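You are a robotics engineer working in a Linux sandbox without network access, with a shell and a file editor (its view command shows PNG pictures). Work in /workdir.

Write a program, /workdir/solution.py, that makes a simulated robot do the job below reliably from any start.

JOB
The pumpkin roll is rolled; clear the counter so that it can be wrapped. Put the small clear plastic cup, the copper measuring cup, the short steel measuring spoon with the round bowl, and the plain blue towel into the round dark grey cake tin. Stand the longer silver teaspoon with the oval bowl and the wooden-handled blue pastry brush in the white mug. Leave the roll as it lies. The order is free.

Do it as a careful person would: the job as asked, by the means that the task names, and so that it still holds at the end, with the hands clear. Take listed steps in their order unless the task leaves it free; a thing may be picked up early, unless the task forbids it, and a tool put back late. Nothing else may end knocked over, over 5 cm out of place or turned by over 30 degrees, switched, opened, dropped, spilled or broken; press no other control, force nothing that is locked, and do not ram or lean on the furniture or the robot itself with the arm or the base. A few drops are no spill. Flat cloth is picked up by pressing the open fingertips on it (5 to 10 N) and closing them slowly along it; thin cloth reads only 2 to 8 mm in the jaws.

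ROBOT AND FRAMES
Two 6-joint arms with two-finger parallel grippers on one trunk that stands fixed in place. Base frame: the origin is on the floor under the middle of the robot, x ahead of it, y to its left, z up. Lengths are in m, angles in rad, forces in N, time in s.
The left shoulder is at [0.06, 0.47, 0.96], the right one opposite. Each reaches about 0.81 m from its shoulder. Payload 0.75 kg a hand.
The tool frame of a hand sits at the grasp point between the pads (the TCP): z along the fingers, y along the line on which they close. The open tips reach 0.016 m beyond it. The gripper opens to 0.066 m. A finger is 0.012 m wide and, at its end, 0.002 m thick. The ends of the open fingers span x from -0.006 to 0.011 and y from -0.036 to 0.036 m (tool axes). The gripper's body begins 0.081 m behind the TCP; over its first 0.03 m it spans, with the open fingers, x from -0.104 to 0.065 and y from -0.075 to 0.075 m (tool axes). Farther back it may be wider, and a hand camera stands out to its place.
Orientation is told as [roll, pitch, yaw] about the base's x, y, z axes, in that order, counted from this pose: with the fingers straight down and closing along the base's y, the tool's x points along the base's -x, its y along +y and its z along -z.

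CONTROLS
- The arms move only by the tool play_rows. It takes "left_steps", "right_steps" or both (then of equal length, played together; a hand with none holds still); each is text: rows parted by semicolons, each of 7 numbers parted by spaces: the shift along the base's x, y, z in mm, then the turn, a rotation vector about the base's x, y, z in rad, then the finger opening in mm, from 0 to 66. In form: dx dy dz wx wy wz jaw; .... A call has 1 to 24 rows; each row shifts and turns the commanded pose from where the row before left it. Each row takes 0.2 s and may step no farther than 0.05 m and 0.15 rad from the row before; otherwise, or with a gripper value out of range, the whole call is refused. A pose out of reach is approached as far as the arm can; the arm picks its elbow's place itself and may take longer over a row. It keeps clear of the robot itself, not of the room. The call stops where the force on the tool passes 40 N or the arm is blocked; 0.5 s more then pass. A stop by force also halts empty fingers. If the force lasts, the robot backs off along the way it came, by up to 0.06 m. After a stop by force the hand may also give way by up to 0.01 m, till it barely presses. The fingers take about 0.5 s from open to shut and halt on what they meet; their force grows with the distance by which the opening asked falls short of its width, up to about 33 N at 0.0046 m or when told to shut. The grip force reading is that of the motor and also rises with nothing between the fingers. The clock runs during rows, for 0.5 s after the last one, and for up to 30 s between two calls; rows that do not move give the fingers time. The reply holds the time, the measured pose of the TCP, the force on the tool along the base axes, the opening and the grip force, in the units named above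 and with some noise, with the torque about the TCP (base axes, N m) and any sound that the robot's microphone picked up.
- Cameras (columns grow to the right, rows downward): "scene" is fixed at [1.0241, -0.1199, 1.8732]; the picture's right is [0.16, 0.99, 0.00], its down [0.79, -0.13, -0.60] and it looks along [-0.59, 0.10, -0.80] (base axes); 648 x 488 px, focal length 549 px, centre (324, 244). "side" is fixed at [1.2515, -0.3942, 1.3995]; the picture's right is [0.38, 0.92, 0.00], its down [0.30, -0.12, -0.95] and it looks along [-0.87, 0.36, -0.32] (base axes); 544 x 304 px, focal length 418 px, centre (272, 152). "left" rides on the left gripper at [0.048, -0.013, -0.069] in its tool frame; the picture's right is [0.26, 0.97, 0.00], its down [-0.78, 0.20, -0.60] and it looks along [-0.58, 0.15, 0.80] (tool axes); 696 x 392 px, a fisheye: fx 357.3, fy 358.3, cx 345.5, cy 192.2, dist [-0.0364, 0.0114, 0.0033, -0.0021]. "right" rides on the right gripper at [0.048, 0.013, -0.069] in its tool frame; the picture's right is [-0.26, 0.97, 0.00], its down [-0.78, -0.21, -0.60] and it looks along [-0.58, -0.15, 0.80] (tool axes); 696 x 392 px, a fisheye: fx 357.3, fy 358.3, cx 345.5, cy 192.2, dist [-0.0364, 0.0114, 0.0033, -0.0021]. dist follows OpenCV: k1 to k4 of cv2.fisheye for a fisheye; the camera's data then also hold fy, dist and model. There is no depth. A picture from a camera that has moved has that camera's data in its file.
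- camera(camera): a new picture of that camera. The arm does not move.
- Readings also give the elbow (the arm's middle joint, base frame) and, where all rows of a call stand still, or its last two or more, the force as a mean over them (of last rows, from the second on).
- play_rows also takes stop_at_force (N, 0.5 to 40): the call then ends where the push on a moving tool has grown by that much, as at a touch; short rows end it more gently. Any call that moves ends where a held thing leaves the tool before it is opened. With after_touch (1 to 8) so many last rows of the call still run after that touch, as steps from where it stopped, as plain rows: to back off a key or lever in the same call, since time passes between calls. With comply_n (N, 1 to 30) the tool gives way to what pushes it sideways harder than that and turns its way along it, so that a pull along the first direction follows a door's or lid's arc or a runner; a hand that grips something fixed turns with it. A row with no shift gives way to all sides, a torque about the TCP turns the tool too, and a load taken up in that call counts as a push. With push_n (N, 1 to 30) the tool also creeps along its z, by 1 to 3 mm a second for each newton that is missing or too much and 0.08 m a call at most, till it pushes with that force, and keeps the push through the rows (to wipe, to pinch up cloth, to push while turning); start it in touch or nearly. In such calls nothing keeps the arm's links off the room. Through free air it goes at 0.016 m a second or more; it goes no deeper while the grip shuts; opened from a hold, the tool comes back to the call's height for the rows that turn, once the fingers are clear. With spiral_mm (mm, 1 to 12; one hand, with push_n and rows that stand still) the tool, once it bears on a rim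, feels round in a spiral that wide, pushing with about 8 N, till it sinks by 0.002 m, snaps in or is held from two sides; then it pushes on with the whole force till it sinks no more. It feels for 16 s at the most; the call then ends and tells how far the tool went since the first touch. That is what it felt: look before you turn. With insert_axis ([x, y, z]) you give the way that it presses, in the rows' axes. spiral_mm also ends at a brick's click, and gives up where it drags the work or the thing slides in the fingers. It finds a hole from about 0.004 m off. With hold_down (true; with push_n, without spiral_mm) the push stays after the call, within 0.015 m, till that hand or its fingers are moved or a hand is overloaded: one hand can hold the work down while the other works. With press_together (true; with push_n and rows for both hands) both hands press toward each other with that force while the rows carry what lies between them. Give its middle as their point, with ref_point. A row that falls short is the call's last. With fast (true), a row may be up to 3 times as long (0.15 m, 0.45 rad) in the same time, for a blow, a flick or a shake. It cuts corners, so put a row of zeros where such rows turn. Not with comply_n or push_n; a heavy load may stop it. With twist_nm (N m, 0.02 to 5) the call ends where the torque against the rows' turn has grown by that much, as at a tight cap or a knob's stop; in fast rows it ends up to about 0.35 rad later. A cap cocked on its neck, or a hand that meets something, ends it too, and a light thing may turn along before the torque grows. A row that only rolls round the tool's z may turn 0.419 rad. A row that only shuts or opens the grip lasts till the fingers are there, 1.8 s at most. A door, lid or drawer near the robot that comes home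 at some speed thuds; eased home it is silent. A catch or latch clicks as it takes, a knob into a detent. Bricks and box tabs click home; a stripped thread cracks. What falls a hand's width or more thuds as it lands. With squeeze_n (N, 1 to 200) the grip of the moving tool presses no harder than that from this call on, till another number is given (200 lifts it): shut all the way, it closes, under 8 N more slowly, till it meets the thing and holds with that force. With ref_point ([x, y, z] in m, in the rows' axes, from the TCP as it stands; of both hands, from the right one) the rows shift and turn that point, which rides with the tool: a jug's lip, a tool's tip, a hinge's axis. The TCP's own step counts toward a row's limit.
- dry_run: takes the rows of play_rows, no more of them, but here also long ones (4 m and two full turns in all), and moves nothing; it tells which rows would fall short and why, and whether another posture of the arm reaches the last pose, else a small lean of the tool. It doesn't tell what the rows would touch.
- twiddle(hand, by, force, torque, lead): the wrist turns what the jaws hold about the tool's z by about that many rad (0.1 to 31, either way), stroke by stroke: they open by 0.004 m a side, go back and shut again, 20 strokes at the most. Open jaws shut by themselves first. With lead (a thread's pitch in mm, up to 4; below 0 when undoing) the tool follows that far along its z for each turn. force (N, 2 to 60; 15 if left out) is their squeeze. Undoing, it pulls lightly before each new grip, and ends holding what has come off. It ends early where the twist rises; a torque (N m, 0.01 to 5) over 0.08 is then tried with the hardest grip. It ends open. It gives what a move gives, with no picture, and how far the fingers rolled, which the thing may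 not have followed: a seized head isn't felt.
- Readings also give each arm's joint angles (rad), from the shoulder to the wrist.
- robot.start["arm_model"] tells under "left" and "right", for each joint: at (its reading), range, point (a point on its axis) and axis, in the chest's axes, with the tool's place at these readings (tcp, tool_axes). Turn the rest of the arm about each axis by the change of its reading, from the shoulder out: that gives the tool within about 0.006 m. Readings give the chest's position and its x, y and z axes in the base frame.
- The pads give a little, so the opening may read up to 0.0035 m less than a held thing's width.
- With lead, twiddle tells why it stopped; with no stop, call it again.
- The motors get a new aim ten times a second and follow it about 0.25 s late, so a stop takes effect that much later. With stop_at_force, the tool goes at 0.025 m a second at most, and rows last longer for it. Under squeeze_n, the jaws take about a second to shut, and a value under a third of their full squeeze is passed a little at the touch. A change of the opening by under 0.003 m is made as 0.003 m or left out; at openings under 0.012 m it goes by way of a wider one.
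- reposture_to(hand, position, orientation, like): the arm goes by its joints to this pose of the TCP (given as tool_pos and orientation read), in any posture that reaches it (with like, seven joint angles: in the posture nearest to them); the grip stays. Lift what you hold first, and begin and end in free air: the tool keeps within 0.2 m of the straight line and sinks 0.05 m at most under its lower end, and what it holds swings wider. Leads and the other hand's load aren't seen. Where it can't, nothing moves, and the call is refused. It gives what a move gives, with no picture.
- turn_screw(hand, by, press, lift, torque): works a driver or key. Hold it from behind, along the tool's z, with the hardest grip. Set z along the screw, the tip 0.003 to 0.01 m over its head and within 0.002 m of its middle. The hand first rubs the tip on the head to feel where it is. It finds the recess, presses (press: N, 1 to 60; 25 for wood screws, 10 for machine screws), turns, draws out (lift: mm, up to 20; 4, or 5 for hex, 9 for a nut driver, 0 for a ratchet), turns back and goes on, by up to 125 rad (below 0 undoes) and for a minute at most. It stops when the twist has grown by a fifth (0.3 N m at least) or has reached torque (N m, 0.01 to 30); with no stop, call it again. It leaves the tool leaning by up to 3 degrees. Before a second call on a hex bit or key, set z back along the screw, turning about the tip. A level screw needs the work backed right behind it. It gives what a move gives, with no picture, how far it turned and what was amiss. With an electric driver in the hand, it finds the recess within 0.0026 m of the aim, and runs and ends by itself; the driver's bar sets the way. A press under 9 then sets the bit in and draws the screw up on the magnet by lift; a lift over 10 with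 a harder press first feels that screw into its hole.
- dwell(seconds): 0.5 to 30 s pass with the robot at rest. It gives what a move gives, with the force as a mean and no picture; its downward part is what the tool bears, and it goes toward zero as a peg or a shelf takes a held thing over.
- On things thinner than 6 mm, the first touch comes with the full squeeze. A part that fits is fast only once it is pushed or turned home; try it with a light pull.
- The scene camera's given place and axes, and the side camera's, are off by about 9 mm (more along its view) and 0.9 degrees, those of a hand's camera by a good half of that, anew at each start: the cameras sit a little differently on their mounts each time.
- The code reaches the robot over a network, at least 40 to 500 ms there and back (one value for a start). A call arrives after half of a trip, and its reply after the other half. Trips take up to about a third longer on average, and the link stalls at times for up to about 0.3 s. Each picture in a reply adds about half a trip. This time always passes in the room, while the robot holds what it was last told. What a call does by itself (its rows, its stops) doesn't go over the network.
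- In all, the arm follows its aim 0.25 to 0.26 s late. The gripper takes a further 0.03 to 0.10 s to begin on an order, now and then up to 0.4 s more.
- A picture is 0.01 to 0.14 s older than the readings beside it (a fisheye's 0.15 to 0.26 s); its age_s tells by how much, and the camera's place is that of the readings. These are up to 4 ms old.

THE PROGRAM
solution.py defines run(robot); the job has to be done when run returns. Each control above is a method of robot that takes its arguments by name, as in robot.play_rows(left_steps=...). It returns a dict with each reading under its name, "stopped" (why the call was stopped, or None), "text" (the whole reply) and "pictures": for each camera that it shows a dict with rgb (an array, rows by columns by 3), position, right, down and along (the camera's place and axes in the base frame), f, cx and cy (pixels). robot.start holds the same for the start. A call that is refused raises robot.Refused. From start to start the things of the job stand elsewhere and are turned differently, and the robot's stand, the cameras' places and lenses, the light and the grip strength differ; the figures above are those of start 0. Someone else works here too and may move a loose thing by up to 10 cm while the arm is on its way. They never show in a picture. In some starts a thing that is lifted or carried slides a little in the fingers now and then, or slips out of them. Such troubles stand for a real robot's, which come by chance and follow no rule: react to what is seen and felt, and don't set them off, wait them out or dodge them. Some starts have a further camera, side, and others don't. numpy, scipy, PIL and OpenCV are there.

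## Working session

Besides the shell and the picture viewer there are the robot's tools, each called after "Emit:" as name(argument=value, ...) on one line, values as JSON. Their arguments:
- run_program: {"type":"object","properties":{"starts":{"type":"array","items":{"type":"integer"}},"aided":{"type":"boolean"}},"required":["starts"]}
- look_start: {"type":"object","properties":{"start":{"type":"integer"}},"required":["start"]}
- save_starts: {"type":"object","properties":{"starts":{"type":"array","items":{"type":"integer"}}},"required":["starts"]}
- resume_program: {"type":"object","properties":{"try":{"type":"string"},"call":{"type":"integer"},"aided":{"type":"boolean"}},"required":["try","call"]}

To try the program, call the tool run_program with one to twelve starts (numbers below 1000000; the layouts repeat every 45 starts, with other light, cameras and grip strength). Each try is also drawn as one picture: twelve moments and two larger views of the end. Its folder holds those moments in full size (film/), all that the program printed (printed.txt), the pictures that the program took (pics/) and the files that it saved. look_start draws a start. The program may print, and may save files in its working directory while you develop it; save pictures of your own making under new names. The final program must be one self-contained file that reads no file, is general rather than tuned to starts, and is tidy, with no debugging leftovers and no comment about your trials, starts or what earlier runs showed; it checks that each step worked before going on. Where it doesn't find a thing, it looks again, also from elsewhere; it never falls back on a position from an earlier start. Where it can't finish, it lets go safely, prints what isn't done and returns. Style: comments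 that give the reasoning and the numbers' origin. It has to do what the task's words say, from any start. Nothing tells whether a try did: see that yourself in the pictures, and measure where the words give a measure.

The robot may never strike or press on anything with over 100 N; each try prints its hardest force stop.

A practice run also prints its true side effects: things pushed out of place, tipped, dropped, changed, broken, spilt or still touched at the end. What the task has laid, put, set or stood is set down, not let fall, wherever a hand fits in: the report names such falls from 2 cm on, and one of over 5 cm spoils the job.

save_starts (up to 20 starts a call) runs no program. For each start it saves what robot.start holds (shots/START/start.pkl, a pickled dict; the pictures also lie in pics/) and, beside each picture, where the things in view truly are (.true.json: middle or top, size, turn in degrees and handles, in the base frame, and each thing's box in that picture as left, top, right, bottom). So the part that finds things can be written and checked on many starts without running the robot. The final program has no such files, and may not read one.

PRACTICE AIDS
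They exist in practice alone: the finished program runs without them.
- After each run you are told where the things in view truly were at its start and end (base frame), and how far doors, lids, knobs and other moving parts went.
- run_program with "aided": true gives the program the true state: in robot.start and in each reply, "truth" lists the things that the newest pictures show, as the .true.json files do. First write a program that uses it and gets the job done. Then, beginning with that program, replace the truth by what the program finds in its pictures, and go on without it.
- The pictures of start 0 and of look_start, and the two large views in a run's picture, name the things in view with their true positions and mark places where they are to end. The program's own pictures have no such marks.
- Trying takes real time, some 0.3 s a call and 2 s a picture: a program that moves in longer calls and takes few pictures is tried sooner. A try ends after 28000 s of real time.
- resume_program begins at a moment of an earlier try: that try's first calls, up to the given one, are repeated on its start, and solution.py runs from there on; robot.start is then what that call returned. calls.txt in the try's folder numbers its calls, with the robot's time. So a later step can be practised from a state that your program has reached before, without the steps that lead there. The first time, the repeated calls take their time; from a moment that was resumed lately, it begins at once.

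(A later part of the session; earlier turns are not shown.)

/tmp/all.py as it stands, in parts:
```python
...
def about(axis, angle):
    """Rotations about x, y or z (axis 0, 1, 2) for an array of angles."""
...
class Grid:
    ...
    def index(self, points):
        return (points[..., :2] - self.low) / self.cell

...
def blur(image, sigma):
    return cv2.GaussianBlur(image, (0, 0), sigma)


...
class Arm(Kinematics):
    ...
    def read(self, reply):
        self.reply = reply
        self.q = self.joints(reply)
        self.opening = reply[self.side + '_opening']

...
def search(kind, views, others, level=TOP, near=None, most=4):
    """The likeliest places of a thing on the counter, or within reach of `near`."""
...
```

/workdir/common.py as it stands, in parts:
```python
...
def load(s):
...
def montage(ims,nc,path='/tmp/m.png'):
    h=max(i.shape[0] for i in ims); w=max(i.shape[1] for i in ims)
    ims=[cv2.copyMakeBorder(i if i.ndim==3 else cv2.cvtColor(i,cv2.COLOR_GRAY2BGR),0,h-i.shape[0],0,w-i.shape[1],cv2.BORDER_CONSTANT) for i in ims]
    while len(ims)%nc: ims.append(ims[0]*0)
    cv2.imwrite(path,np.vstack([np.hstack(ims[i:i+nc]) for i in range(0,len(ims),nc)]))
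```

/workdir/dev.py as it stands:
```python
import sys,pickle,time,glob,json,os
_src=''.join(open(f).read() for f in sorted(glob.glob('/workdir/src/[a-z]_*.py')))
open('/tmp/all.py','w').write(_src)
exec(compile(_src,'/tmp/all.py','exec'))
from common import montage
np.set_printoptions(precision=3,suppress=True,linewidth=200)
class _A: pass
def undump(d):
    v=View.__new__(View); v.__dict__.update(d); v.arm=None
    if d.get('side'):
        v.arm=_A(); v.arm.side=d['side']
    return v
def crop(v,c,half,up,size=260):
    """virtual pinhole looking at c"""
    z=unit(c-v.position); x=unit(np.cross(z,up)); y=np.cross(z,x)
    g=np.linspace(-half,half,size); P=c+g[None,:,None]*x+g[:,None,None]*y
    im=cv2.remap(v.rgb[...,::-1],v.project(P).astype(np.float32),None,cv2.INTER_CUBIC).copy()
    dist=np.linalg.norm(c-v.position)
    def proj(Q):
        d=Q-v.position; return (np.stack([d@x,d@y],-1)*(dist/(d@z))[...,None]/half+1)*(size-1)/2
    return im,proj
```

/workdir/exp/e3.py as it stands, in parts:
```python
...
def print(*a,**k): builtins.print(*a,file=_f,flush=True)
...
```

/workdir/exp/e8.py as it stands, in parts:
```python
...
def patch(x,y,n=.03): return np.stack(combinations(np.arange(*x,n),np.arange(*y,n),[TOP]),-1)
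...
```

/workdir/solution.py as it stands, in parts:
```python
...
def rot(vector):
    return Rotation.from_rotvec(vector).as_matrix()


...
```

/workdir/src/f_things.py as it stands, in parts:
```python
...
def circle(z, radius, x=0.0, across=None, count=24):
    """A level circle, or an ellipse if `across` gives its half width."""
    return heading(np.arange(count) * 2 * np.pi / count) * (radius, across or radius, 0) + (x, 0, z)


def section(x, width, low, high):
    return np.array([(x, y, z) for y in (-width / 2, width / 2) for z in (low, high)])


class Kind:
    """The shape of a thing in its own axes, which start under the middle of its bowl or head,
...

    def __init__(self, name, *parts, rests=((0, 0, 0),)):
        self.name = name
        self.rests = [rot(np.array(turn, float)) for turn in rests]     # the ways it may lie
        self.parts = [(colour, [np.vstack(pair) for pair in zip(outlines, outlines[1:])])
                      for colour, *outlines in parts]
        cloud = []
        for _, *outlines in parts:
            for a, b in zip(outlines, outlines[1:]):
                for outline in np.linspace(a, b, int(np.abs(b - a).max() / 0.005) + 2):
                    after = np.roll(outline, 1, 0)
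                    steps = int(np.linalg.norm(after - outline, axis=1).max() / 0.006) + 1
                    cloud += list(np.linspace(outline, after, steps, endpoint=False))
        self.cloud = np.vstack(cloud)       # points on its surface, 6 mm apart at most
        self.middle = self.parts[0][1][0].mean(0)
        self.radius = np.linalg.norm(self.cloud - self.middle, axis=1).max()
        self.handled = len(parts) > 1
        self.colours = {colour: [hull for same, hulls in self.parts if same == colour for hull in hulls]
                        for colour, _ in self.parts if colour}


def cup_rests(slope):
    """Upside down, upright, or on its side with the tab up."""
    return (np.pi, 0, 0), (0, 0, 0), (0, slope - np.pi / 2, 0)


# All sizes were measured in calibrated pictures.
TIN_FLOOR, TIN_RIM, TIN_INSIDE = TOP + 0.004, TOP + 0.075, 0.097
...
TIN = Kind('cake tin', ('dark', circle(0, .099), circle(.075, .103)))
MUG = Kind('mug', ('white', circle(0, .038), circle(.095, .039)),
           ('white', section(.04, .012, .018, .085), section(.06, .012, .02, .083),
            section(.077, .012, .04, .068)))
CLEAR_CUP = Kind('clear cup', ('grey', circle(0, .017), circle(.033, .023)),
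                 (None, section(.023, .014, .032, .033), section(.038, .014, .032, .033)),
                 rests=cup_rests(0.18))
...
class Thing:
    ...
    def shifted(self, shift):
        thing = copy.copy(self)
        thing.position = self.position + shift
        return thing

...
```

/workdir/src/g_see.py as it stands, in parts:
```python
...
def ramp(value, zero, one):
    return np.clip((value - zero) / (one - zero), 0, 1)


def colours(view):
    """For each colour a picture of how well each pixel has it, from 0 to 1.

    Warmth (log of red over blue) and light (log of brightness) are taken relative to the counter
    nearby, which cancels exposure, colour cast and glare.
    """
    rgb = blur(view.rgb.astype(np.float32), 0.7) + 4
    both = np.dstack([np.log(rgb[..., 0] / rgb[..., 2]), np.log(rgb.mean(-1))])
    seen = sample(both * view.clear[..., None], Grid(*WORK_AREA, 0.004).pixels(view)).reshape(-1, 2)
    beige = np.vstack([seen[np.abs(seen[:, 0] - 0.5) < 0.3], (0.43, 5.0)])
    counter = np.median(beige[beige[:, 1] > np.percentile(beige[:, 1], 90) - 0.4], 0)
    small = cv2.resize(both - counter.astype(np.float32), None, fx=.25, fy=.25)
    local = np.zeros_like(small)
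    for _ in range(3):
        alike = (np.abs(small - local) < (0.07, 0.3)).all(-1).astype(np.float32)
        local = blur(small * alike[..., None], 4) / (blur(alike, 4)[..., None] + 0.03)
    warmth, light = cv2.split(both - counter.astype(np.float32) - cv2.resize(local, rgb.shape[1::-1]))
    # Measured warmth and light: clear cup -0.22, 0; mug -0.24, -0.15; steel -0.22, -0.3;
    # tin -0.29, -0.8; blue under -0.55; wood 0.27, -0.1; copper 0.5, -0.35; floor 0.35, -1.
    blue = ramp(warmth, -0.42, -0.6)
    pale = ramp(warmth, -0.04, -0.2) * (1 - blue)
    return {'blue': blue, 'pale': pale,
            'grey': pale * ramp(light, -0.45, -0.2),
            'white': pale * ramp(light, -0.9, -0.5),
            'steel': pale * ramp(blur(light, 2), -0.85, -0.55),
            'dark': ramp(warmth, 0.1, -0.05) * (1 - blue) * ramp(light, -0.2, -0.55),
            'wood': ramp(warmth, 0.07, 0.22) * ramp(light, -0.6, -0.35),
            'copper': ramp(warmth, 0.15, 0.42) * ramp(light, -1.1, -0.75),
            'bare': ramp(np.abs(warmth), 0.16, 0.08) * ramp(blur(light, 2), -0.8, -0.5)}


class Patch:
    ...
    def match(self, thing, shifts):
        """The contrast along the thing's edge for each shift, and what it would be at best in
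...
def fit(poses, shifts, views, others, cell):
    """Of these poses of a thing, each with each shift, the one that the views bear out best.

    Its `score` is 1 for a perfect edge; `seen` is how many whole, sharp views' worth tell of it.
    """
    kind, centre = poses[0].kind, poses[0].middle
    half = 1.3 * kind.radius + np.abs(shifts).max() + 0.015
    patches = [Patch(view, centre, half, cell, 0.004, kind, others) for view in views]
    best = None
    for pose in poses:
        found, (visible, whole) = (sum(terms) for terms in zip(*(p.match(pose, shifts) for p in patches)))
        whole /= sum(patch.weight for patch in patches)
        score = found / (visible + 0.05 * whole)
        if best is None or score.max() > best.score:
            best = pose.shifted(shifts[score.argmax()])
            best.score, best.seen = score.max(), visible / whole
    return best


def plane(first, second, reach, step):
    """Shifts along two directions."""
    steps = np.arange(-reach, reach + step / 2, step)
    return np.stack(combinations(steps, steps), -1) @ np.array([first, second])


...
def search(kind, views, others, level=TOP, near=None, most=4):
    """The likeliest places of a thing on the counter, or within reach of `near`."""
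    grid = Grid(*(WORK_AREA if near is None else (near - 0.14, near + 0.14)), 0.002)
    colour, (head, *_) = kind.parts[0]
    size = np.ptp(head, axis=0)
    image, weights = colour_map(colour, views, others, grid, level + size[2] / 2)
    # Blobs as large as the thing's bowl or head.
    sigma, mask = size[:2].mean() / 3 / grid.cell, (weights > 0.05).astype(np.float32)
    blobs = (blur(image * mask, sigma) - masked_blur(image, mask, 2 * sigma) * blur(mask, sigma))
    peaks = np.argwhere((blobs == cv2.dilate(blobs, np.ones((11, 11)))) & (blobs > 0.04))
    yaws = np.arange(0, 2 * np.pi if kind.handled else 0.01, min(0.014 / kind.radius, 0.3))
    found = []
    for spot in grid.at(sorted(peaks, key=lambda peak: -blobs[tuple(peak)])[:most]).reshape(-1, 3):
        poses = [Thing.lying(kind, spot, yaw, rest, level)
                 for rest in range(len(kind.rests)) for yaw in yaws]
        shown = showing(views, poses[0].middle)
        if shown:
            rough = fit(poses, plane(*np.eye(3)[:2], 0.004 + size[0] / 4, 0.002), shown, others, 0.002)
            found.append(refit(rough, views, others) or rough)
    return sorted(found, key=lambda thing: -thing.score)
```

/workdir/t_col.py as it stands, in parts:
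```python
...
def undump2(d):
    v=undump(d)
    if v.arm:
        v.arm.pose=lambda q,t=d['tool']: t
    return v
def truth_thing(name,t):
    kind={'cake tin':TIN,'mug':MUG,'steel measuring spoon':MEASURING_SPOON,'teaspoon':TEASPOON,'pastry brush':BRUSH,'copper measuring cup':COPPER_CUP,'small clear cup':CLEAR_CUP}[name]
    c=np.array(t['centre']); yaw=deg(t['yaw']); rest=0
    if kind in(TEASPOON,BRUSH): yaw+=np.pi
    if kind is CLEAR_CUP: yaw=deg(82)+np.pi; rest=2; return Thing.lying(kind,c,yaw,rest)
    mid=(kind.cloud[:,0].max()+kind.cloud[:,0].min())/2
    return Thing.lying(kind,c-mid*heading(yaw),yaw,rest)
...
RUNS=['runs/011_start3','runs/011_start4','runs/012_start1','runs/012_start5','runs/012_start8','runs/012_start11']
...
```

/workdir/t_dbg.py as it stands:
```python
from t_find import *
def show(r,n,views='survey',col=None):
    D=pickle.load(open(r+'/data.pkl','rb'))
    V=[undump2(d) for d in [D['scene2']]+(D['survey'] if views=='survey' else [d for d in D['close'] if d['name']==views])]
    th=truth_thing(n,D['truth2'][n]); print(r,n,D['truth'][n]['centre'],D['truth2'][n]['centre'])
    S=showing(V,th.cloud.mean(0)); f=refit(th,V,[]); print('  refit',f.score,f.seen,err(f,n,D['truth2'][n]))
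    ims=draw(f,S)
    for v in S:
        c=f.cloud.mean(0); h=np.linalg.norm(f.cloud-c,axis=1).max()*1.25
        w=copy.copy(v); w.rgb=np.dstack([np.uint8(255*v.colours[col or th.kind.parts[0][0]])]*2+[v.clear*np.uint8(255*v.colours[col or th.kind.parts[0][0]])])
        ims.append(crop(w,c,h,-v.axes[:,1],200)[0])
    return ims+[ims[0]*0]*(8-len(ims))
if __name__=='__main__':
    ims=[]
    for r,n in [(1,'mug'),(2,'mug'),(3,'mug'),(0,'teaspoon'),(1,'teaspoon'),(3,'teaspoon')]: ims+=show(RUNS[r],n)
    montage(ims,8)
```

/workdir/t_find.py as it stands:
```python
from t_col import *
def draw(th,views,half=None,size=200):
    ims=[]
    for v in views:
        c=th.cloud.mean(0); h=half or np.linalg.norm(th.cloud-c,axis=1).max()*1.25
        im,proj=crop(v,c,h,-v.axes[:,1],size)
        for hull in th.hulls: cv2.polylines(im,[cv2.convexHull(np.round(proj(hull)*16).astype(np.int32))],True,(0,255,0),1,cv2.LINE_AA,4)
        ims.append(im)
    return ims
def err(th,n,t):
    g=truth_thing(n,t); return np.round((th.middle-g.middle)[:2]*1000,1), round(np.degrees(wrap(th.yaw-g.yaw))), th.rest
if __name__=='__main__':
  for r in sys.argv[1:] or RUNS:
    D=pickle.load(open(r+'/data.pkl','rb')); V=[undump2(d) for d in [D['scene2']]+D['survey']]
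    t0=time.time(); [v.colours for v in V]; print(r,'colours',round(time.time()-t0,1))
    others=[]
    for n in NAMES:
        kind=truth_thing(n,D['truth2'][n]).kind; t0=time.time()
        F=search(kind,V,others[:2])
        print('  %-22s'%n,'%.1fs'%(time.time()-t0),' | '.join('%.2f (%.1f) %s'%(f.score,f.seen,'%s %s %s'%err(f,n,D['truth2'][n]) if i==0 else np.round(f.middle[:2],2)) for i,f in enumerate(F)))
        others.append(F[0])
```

View /tmp/m.png

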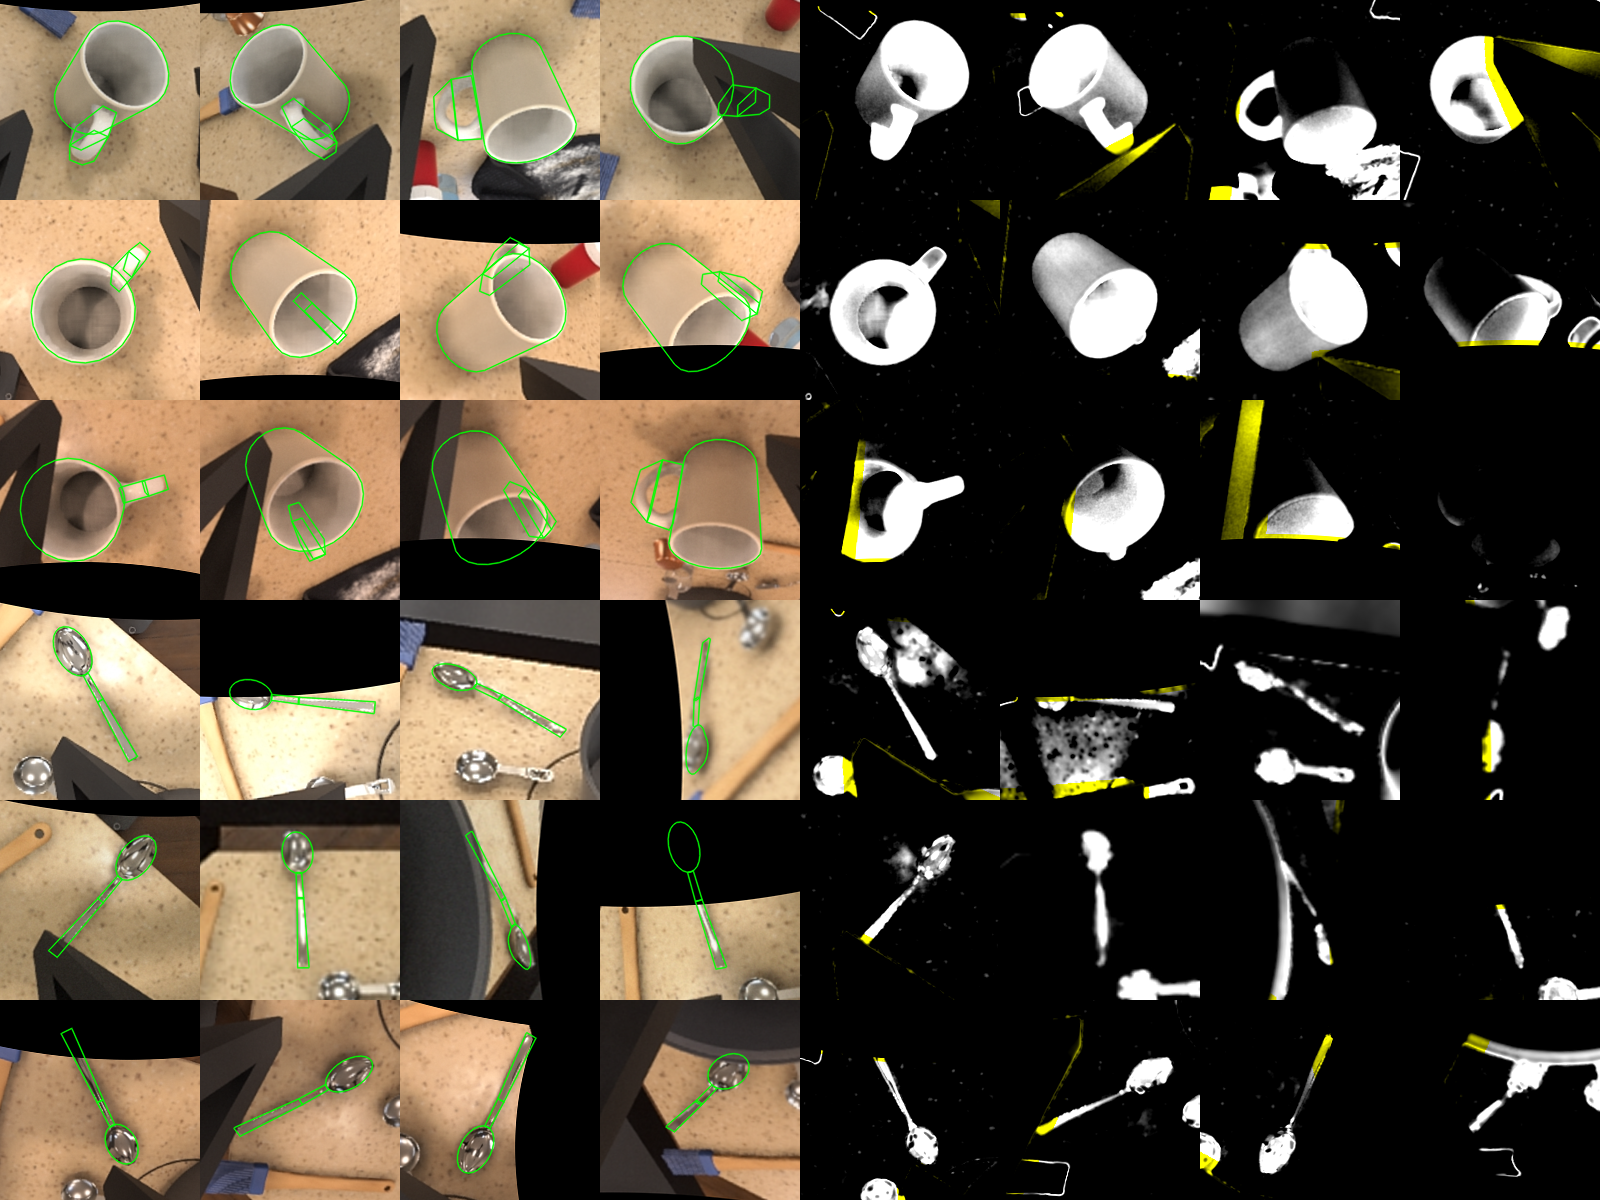

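```bash
cd /workdir && python - <<'E'
p='/workdir/src/f_things.py'; s=open(p).read()
old=s[s.index("MUG = Kind("):s.index("CLEAR_CUP = Kind")]
s=s.replace(old,"""MUG = Kind('mug', ('pale', circle(0, .038), circle(.095, .039)),
           ('white', circle(.094, .039), circle(.095, .039)),
           ('pale', *(section(0, .013, .023, .031) @ about(1, -turn) * (1.2, 1, 1) + (.039, 0, .053)
                      for turn in np.linspace(0, np.pi, 6))))
""")
open(p,'w').write(s)
p='/workdir/src/g_see.py'; s=open(p).read()
s=s.replace("np.abs(seen[:, 0] - 0.5) < 0.3]","np.abs(seen[:, 0] - 0.65) < 0.45]")
s=s.replace("""    pale = ramp(warmth, -0.04, -0.2) * (1 - blue)
""","""    pale = ramp(warmth, -0.04, -0.2) * (1 - blue)
    not_red = ramp(rgb[..., 1] ** 2 / rgb[..., 0] / rgb[..., 2], 0.6, 0.8)
""")
s=s.replace("ramp(light, -1.1, -0.75),","ramp(light, -1.1, -0.75) * not_red,")
s=s.replace("level + size[2] / 2)","level + max(size[2] / 2, size[2] - 0.015))").replace("most=4","most=8")
s=s.replace("(weights > 0.05).astype(np.float32)","(weights > 0.05).astype(np.float32)")
s=s.replace("""    peaks = np.argwhere""","""    blobs *= blur((weights / (weights + 0.2)).astype(np.float32), sigma)
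    peaks = np.argwhere""").replace("blobs > 0.04","blobs > 0.02")
s=s.replace("score = found / (visible + 0.05 * whole)","score = found / (visible + 0.15 * whole)")
open(p,'w').write(s)
E
sed -i 's/for i,f in enumerate(F)))/for i,f in enumerate(F[:3])))/' t_find.py; python t_find.py
```

```text
runs/011_start3 colours 0.4
  cake tin               0.5s 0.46 (2.1) [5.5 1. ] -90 0 | 0.11 (0.7) [0.2  0.37] | 0.08 (0.3) [ 0.3  -0.36]
  mug                    2.1s 0.41 (2.8) [5.4 1.9] 0 0 | 0.10 (1.0) [0.32 0.08] | 0.10 (0.9) [ 0.59 -0.4 ]
  small clear cup        1.2s 0.47 (2.5) [3.5 3.5] 4 2 | 0.24 (1.7) [0.85 0.08] | 0.23 (1.2) [0.32 0.11]
  copper measuring cup   1.2s 0.47 (2.6) [4.4 1.8] -1 0 | 0.22 (0.3) [0.29 0.58] | 0.21 (1.2) [ 0.42 -0.39]
  steel measuring spoon  0.9s 0.51 (2.5) [3.5 2. ] 0 0 | 0.27 (1.9) [0.8  0.13] | 0.24 (1.6) [0.35 0.07]
  teaspoon               1.8s 0.41 (2.0) [3.6 0.6] 0 0 | 0.39 (1.6) [0.35 0.08] | 0.28 (1.5) [0.45 0.11]
  pastry brush           4.2s 0.41 (1.8) [4.5 2. ] 0 0 | 0.20 (0.9) [0.39 0.46] | 0.18 (1.9) [0.54 0.57]
runs/011_start4 colours 0.4
  cake tin               0.6s 0.53 (2.0) [ 1.5 -3.5] -90 0 | 0.09 (1.4) [ 0.83 -0.04] | 0.08 (0.5) [0.2  0.42]
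  mug                    2.1s 0.49 (2.8) [-0.  -2.1] 0 0 | 0.09 (1.3) [ 0.58 -0.37] | 0.08 (1.3) [ 0.52 -0.37]
  small clear cup        1.1s 0.45 (2.8) [-0.5 -0.5] 1 2 | 0.21 (2.0) [ 0.79 -0.01] | 0.21 (1.9) [0.8  0.14]
  copper measuring cup   1.2s 0.40 (2.6) [-0.1 -2.2] -69 0 | 0.22 (0.1) [0.37 0.7 ] | 0.18 (2.2) [ 0.42 -0.25]
  steel measuring spoon  0.9s 0.51 (2.6) [-0.5 -1.5] 0 0 | 0.26 (1.4) [0.79 0.17] | 0.23 (1.9) [ 0.8  -0.05]
  teaspoon               1.6s 0.41 (1.6) [-0.5 -1.5] 0 0 | 0.31 (1.6) [0.45 0.15] | 0.26 (0.9) [ 0.68 -0.41]
  pastry brush           4.3s 0.49 (2.3) [-4.4 -3.3] -1 0 | 0.18 (0.8) [0.39 0.51] | 0.15 (1.4) [0.55 0.5 ]
runs/012_start1 colours 0.5
  cake tin               0.7s 0.40 (1.2) [-0.5  3. ] -90 0 | 0.14 (0.2) [ 0.67 -0.47] | 0.10 (1.1) [0.9  0.11]
  mug                    2.6s 0.52 (2.8) [2.6 5.1] 0 0 | 0.08 (0.4) [ 0.62 -0.41] | 0.07 (0.6) [0.31 0.45]
  small clear cup        1.8s 0.50 (3.0) [-1.5  8. ] 1 2 | 0.24 (2.1) [ 0.85 -0.08] | 0.22 (1.9) [0.85 0.1 ]
  copper measuring cup   1.8s 0.50 (2.8) [-0.1  5.8] -1 0 | 0.19 (0.8) [0.64 0.72] | 0.14 (0.3) [0.42 0.67]
  steel measuring spoon  1.3s 0.64 (2.8) [0.  5.5] 0 0 | 0.33 (2.7) [0.35 0.08] | 0.24 (1.8) [0.85 0.14]
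  teaspoon               2.5s 0.58 (2.7) [-0.   5.5] 0 0 | 0.34 (1.9) [0.5  0.11] | 0.23 (1.6) [0.85 0.14]
  pastry brush           4.7s 0.56 (3.1) [2.5 4.5] 1 0 | 0.11 (0.2) [0.44 0.56] | 0.09 (0.3) [0.59 0.58]
runs/012_start5 colours 0.5
  cake tin               0.6s 0.42 (1.6) [0. 1.] -90 0 | 0.10 (1.7) [ 0.82 -0.13] | 0.05 (0.9) [ 0.19 -0.29]
  mug                    2.4s 0.32 (2.2) [2.5 2.2] -95 0 | 0.07 (0.7) [0.22 0.19] | 0.07 (0.4) [0.21 0.12]
  small clear cup        1.2s 0.37 (2.9) [-0.5  4.5] 1 2 | 0.22 (2.0) [0.8  0.05] | 0.19 (2.3) [0.77 0.22]
  copper measuring cup   1.5s 0.58 (3.1) [0.9 2.3] -1 0 | 0.17 (1.0) [0.59 0.66] | 0.16 (1.4) [ 0.91 -0.3 ]
  steel measuring spoon  0.9s 0.60 (2.5) [0.  1.5] -2 0 | 0.27 (3.0) [0.39 0.09] | 0.25 (1.9) [0.8  0.09]
  teaspoon               1.7s 0.46 (2.4) [0.5 1.2] 0 0 | 0.33 (1.8) [0.45 0.06] | 0.20 (1.9) [0.8  0.09]
  pastry brush           2.6s 0.56 (2.7) [ 3.  -0.5] 1 0 | 0.11 (0.2) [0.39 0.5 ] | 0.10 (1.3) [ 0.87 -0.33]
runs/012_start8 colours 0.5
  cake tin               0.5s 0.40 (1.3) [ 0.  -7.5] -90 0 | 0.13 (1.3) [ 0.83 -0.07] | 0.10 (0.3) [ 0.6  -0.43]
  mug                    1.7s 0.54 (3.0) [-2.9 -7.1] -1 0 | 0.09 (0.5) [ 0.56 -0.39] | 0.08 (1.7) [ 0.68 -0.23]
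  small clear cup        1.2s 0.53 (2.5) [-3.  -3.5] 1 2 | 0.24 (2.1) [0.79 0.11] | 0.22 (2.2) [ 0.8  -0.09]
  copper measuring cup   1.6s 0.44 (2.7) [-1.6 -5.7] 1 0 | 0.14 (1.6) [ 0.9  -0.27] | 0.12 (3.2) [ 0.45 -0.02]
  steel measuring spoon  0.8s 0.59 (2.8) [-2.  -4.5] -2 0 | 0.35 (2.8) [0.38 0.05] | 0.27 (2.1) [0.8  0.13]
  teaspoon               1.6s 0.54 (2.2) [-2.  -3.7] 0 0 | 0.34 (1.9) [0.45 0.1 ] | 0.25 (0.2) [ 0.67 -0.46]
  pastry brush           3.3s 0.56 (2.7) [-0.7 -4.8] -1 0 | 0.17 (0.2) [0.39 0.46] | 0.16 (0.3) [0.39 0.56]
runs/012_start11 colours 0.4
  cake tin               0.5s 0.36 (0.9) [ 3. -2.] -90 0 | 0.13 (0.5) [ 0.66 -0.42] | 0.11 (1.2) [ 0.89 -0.  ]
  mug                    2.0s 0.52 (2.8) [2.4 0.1] 0 0 | 0.20 (1.1) [ 0.58 -0.36] | 0.08 (1.5) [0.85 0.16]
  small clear cup        1.1s 0.55 (2.9) [0.5 1.5] 1 2 | 0.25 (1.7) [0.85 0.17] | 0.24 (1.7) [ 0.84 -0.03]
  copper measuring cup   1.2s 0.50 (2.8) [ 1.9 -0.2] -1 0 | 0.15 (0.2) [0.42 0.71] | 0.12 (3.1) [ 0.47 -0.13]
  steel measuring spoon  0.9s 0.53 (2.8) [ 2. -1.] 0 0 | 0.30 (2.8) [0.36 0.14] | 0.27 (1.9) [ 0.85 -0.04]
  teaspoon               1.9s 0.49 (2.8) [4.  0.1] 0 0 | 0.28 (2.1) [0.51 0.16] | 0.23 (0.5) [ 0.75 -0.38]
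  pastry brush           3.2s 0.40 (2.5) [-1.1 -0.4] 1 0 | 0.11 (0.3) [0.6  0.51] | 0.11 (0.2) [0.45 0.61]
```

```bash
cd /workdir && cat > t_close.py <<'E'
from t_dbg import *
ims=[]
for r in RUNS:
    D=pickle.load(open(r+'/data.pkl','rb')); S=undump2(D['scene2']); print(r)
    for n,src in [('cake tin','plain tea towel'),('mug','mug'),('small clear cup',0),('copper measuring cup','small clear cup'),('steel measuring spoon',0),('teaspoon',0),('pastry brush',0)]:
        C=[d for d in D['close'] if d['name']==(src or n)]; T=C[-1]['truth']; V=[undump2(d) for d in C]
        g=truth_thing(n,T[n]); others=[truth_thing(m,T[m]) for m in NAMES[:2] if m!=n]
        o='  %-22s'%n
        for views in V,[S]:
            F=search(g.kind,views,others,near=g.middle if views is V else None,most=3 if views is V else 8)
            o+=' || '+' | '.join('%.2f (%.1f) %s'%(f.score,f.seen,'%s %s %s'%err(f,n,T[n]) if i==0 else '') for i,f in enumerate(F[:2]))
            if views is V and n!='cake tin' and F: ims+=draw(F[0],V,size=150)
        print(o)
montage(ims,12)
E
python t_close.py
```

```text
runs/011_start3
  cake tin               || 0.20 (0.7) [2.5 2.5] -90 0 || 0.22 (0.4) [ 8.5 -2. ] -90 0 | 0.09 (0.3) 
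  mug                    || 0.54 (1.4) [4. 2.] 1 0 | 0.14 (0.4)  || 0.40 (0.4) [1.4 0.4] 0 0 | 0.13 (0.5) 
  small clear cup        || 0.61 (1.7) [2.  3.5] 1 2 | 0.31 (0.4)  || 0.48 (0.4) [2.  3.5] 5 2 | 0.36 (0.4) 
  copper measuring cup   || 0.57 (1.5) [4.5 1.5] -1 0 | 0.10 (0.8)  || 0.43 (0.4) [4.9 1.8] 1 0 | 0.22 (0.3) 
  steel measuring spoon  || 0.59 (1.7) [3.5 1. ] 0 0 | 0.28 (1.1)  || 0.44 (0.4) [3.5 1.5] 3 0 | 0.23 (0.4) 
  teaspoon               || 0.52 (1.7) [3.5 2. ] -1 0 | 0.35 (0.5)  || 0.31 (0.4) [0.6 1.1] -2 0 | 0.27 (0.3) 
  pastry brush           || 0.55 (1.6) [4.  1.5] 0 0 || 0.38 (0.4) [0.  0.5] 1 0 | 0.17 (0.2) 
runs/011_start4
  cake tin               || 0.29 (0.9) [ 0.5 -1.5] -90 0 || 0.30 (0.3) [ 0.5 -2.5] -90 0 | 0.11 (0.3) 
  mug                    || 0.57 (1.5) [ 0.5 -3. ] 0 0 | 0.09 (0.8)  || 0.36 (0.4) [-3.  -3.1] 0 0 | 0.12 (0.2) 
  small clear cup        || 0.59 (1.7) [-1.  -0.5] 4 2 | 0.29 (0.4)  || 0.30 (0.3) [ 220.5 -416. ] -148 0 | 0.29 (0.4) 
  copper measuring cup   || 0.56 (1.4) [ 0.5 -2.5] -1 0 | 0.08 (0.8)  || 0.33 (0.4) [ 3.9 -3.2] 69 2 | 0.22 (0.1) 
  steel measuring spoon  || 0.58 (1.7) [ 0. -2.] 0 0 | 0.24 (1.7)  || 0.44 (0.3) [-0.5 -3. ] 1 0 | 0.25 (0.3) 
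  teaspoon               || 0.44 (1.7) [-0.5 -1.5] 0 0 | 0.37 (1.1)  || 0.33 (0.3) [-2.5 -1.5] 0 0 | 0.22 (0.3) 
  pastry brush           || 0.48 (1.5) [-3.  -0.5] 1 0 || 0.35 (0.3) [-2.9 -0.8] 0 0 | 0.14 (0.1) 
runs/012_start1
  cake tin               || 0.41 (0.7) [-1.5  9. ] -90 0 || 0.32 (0.3) [-1.5  5. ] -90 0 | 0.14 (0.2) 
  mug                    || 0.56 (1.6) [2. 6.] 0 0 | 0.17 (0.3)  || 0.38 (0.4) [0.6 5.6] 0 0 | 0.13 (0.4) 
  small clear cup        || 0.60 (1.7) [-2.   8.5] 1 2 | 0.20 (1.0)  || 0.41 (0.3) [-2.5 10.5] -1 2 | 0.27 (0.4) 
  copper measuring cup   || 0.57 (1.6) [0.5 6. ] 1 0 | 0.13 (1.1)  || 0.44 (0.4) [0.4 6.8] 1 0 | 0.16 (0.2) 
  steel measuring spoon  || 0.61 (1.7) [-1.   5.5] -2 0 | 0.33 (0.7)  || 0.40 (0.3) [-0.5  6.5] 3 0 | 0.23 (0.3) 
  teaspoon               || 0.59 (1.7) [0.5 4.5] 1 0 | 0.36 (0.4)  || 0.34 (0.3) [-1.5  6. ] -1 0 | 0.24 (0.2) 
  pastry brush           || 0.57 (1.6) [3. 4.] 1 0 || 0.34 (0.3) [3. 4.] 1 0 | 0.12 (0.2) 
runs/012_start5
  cake tin               || 0.23 (0.8) [ 2.5 -9.5] -90 0 || 0.34 (0.3) [-1.   1.5] -90 0 | 0.14 (0.4) 
  mug                    || 0.53 (1.5) [1.5 2.5] 98 0 | 0.06 (0.8)  || 0.36 (0.4) [1.5 2.7] 1 0 | 0.16 (0.3) 
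  small clear cup        || 0.58 (1.7) [-1.5  4.5] 4 2 | 0.24 (0.7)  || 0.33 (0.2) [ 256.5 -286. ] 121 0 | 0.31 (0.4) 
  copper measuring cup   || 0.59 (1.5) [2. 2.] 1 0 | 0.10 (0.8)  || 0.43 (0.3) [1.4 2.8] 1 0 | 0.16 (0.2) 
  steel measuring spoon  || 0.57 (1.7) [0.5 2.5] 0 0 | 0.31 (1.1)  || 0.33 (0.3) [-0.5  1.5] 1 0 | 0.24 (0.2) 
  teaspoon               || 0.59 (1.7) [0. 1.] 0 0 | 0.37 (0.8)  || 0.23 (0.2) [ 61.  -24.3] -128 0 | 0.21 (0.3) 
  pastry brush           || 0.56 (1.6) [2.5 0. ] 1 0 | 0.05 (1.1)  || 0.31 (0.3) [2.5 2.5] -1 0 | 0.11 (0.2) 
runs/012_start8
  cake tin               || 0.42 (0.9) [ 2.5 -2.5] -90 0 || 0.34 (0.4) [-0.5 -5.5] -90 0 | 0.14 (0.3) 
  mug                    || 0.54 (1.6) [-4.5 -6.5] 0 0 | 0.12 (0.5)  || 0.38 (0.4) [-5.9 -8.1] 0 0 | 0.11 (0.4) 
  small clear cup        || 0.68 (1.7) [-2.5 -3.5] 4 2 | 0.21 (1.7)  || 0.48 (0.4) [-3.5 -4. ] 1 2 | 0.36 (0.4) 
  copper measuring cup   || 0.61 (1.6) [-1. -6.] -1 0 | 0.13 (1.5)  || 0.50 (0.4) [-1.6 -6.2] -1 0 | 0.32 (0.1) 
  steel measuring spoon  || 0.58 (1.6) [-1. -4.] 0 0 | 0.35 (0.3)  || 0.44 (0.4) [-2.  -4.5] 1 0 | 0.31 (0.4) 
  teaspoon               || 0.61 (1.6) [-2.5 -4. ] -1 0 | 0.29 (1.7)  || 0.41 (0.4) [-3.5 -7.2] -2 0 | 0.26 (0.3) 
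  pastry brush           || 0.56 (1.6) [ 0.5 -4. ] -1 0 || 0.36 (0.4) [ 0.8 -1.8] -2 0 | 0.16 (0.2) 
runs/012_start11
  cake tin               || 0.31 (0.9) [5.5 0.5] -90 0 || 0.28 (0.3) [ 2.5 -2. ] -90 0 | 0.12 (0.2) 
  mug                    || 0.53 (1.7) [2.5 0.5] 0 0 | 0.10 (0.7)  || 0.37 (0.4) [-0.1  0.6] 1 0 | 0.11 (0.3) 
  small clear cup        || 0.55 (1.7) [0.5 1. ] 1 2 | 0.22 (0.7)  || 0.41 (0.3) [0.5 2. ] 1 2 | 0.28 (0.2) 
  copper measuring cup   || 0.58 (1.4) [ 1.5 -1. ] -1 0 | 0.12 (0.4)  || 0.38 (0.3) [ 3.4 -3.7] 72 2 | 0.15 (0.2) 
  steel measuring spoon  || 0.49 (1.7) [1.5 0. ] 0 0 | 0.25 (0.8)  || 0.34 (0.3) [ 1.5 -1. ] 1 0 | 0.20 (0.3) 
  teaspoon               || 0.46 (1.6) [2.5 0.5] -1 0 | 0.28 (0.8)  || 0.27 (0.3) [-2.   0.6] -4 0 | 0.20 (0.2) 
  pastry brush           || 0.51 (1.6) [-3.  -0.5] 1 0 || 0.33 (0.3) [ 0.4 -3.4] -1 0 | 0.12 (0.2) 
```

View /tmp/m.png

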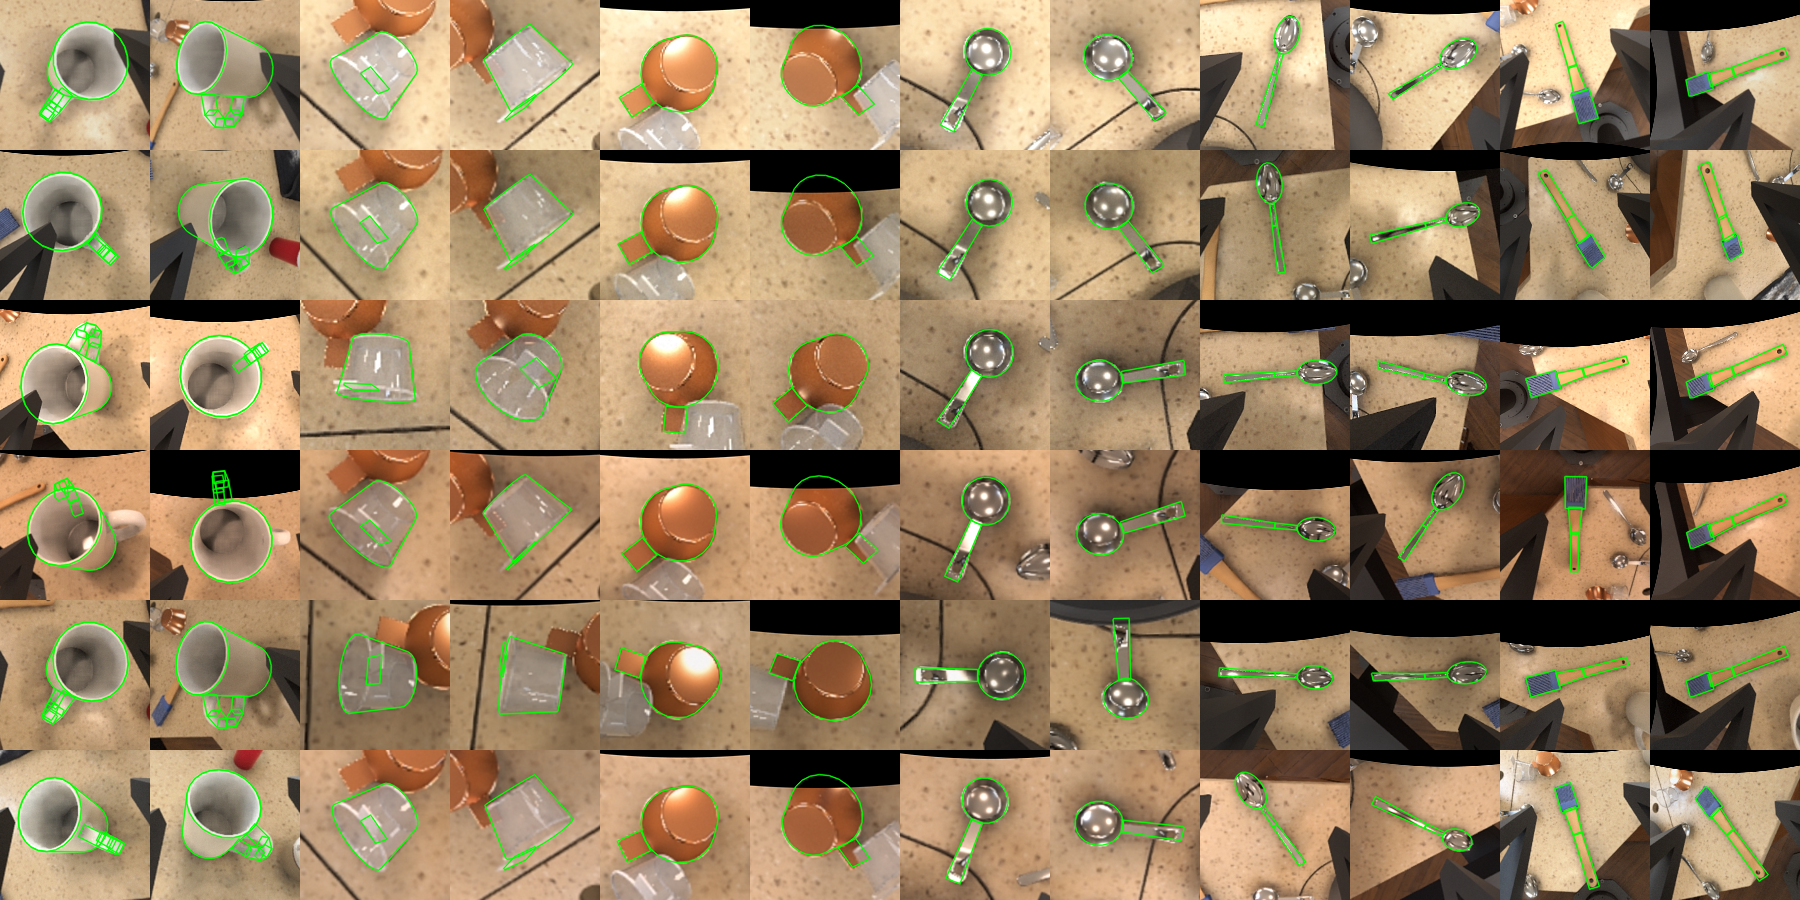

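```bash
cd /workdir && python - <<'E'
p='/workdir/src/f_things.py'; s=open(p).read()
old=s[s.index("def cup_rests"):s.index("# All sizes")]
s=s.replace(old,'''def cup_rests(slope):
    """Upside down, upright, or on its side with the tab up or to either side."""
    return [about(0, np.pi), np.eye(3), *about(1, slope - np.pi / 2) @ about(2, [-1.0, 0.0, 1.0])]


''')
s=s.replace("rests=((0, 0, 0),)","rests=(np.eye(3),)").replace("self.rests = [rot(np.array(turn, float)) for turn in rests]     # the ways it may lie","self.rests = rests      # the ways it may lie")
s=s.replace("(None, section(.023","('grey', section(.023")
open(p,'w').write(s)
p='/workdir/src/g_see.py'; s=open(p).read()
old=s[s.index("    best = None\n    for pose in poses:"):s.index("def plane(")]
s=s.replace(old,'''    best, most = None, -np.inf
    for pose in poses:
        found, (visible, whole) = (sum(terms) for terms in zip(*(p.match(pose, shifts) for p in patches)))
        whole /= sum(patch.weight for patch in patches)
        # A stretch of edge speaks for the pose if it has more than a fifth of the full contrast.
        if found.max() - 0.2 * visible > most:
            best, most = pose.shifted(shifts[found.argmax()]), found.max() - 0.2 * visible
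            best.score, best.seen = found.max() / (visible + 0.15 * whole), visible / whole
    return best


''')
open(p,'w').write(s)
E
sed -i 's/rest=2; return/rest=3; return/' t_col.py
python - <<'E'
import os; os.chdir('/workdir')
from t_dbg import *
ims=[]
for r in RUNS: ims+=show(r,'cake tin')
montage(ims,8)
E
```

```text
runs/011_start3 cake tin [0.455, 0.3, 0.947] [0.455, 0.3, 0.947]
  refit 0.5030061343402025 2.000078117528683 (array([5. , 1.5]), 0, 0)
runs/011_start4 cake tin [0.455, 0.35, 0.947] [0.455, 0.35, 0.947]
  refit 0.5470260844350033 2.004153935868112 (array([ 1. , -2.5]), 0, 0)
runs/012_start1 cake tin [0.505, 0.3, 0.947] [0.505, 0.3, 0.947]
  refit 0.4287939946876759 1.4436955325646992 (array([-1. ,  4.5]), 0, 0)
runs/012_start5 cake tin [0.455, 0.25, 0.947] [0.455, 0.25, 0.947]
  refit 0.4370478310586998 1.7241141158112825 (array([0., 0.]), 0, 0)
runs/012_start8 cake tin [0.455, 0.3, 0.947] [0.455, 0.3, 0.947]
  refit 0.337304425663667 1.3003798461347353 (array([-2.5, -6. ]), 0, 0)
runs/012_start11 cake tin [0.505, 0.35, 0.947] [0.505, 0.35, 0.947]
  refit 0.35684488287165034 0.9023610672991227 (array([ 3.5, -2.5]), 0, 0)
```

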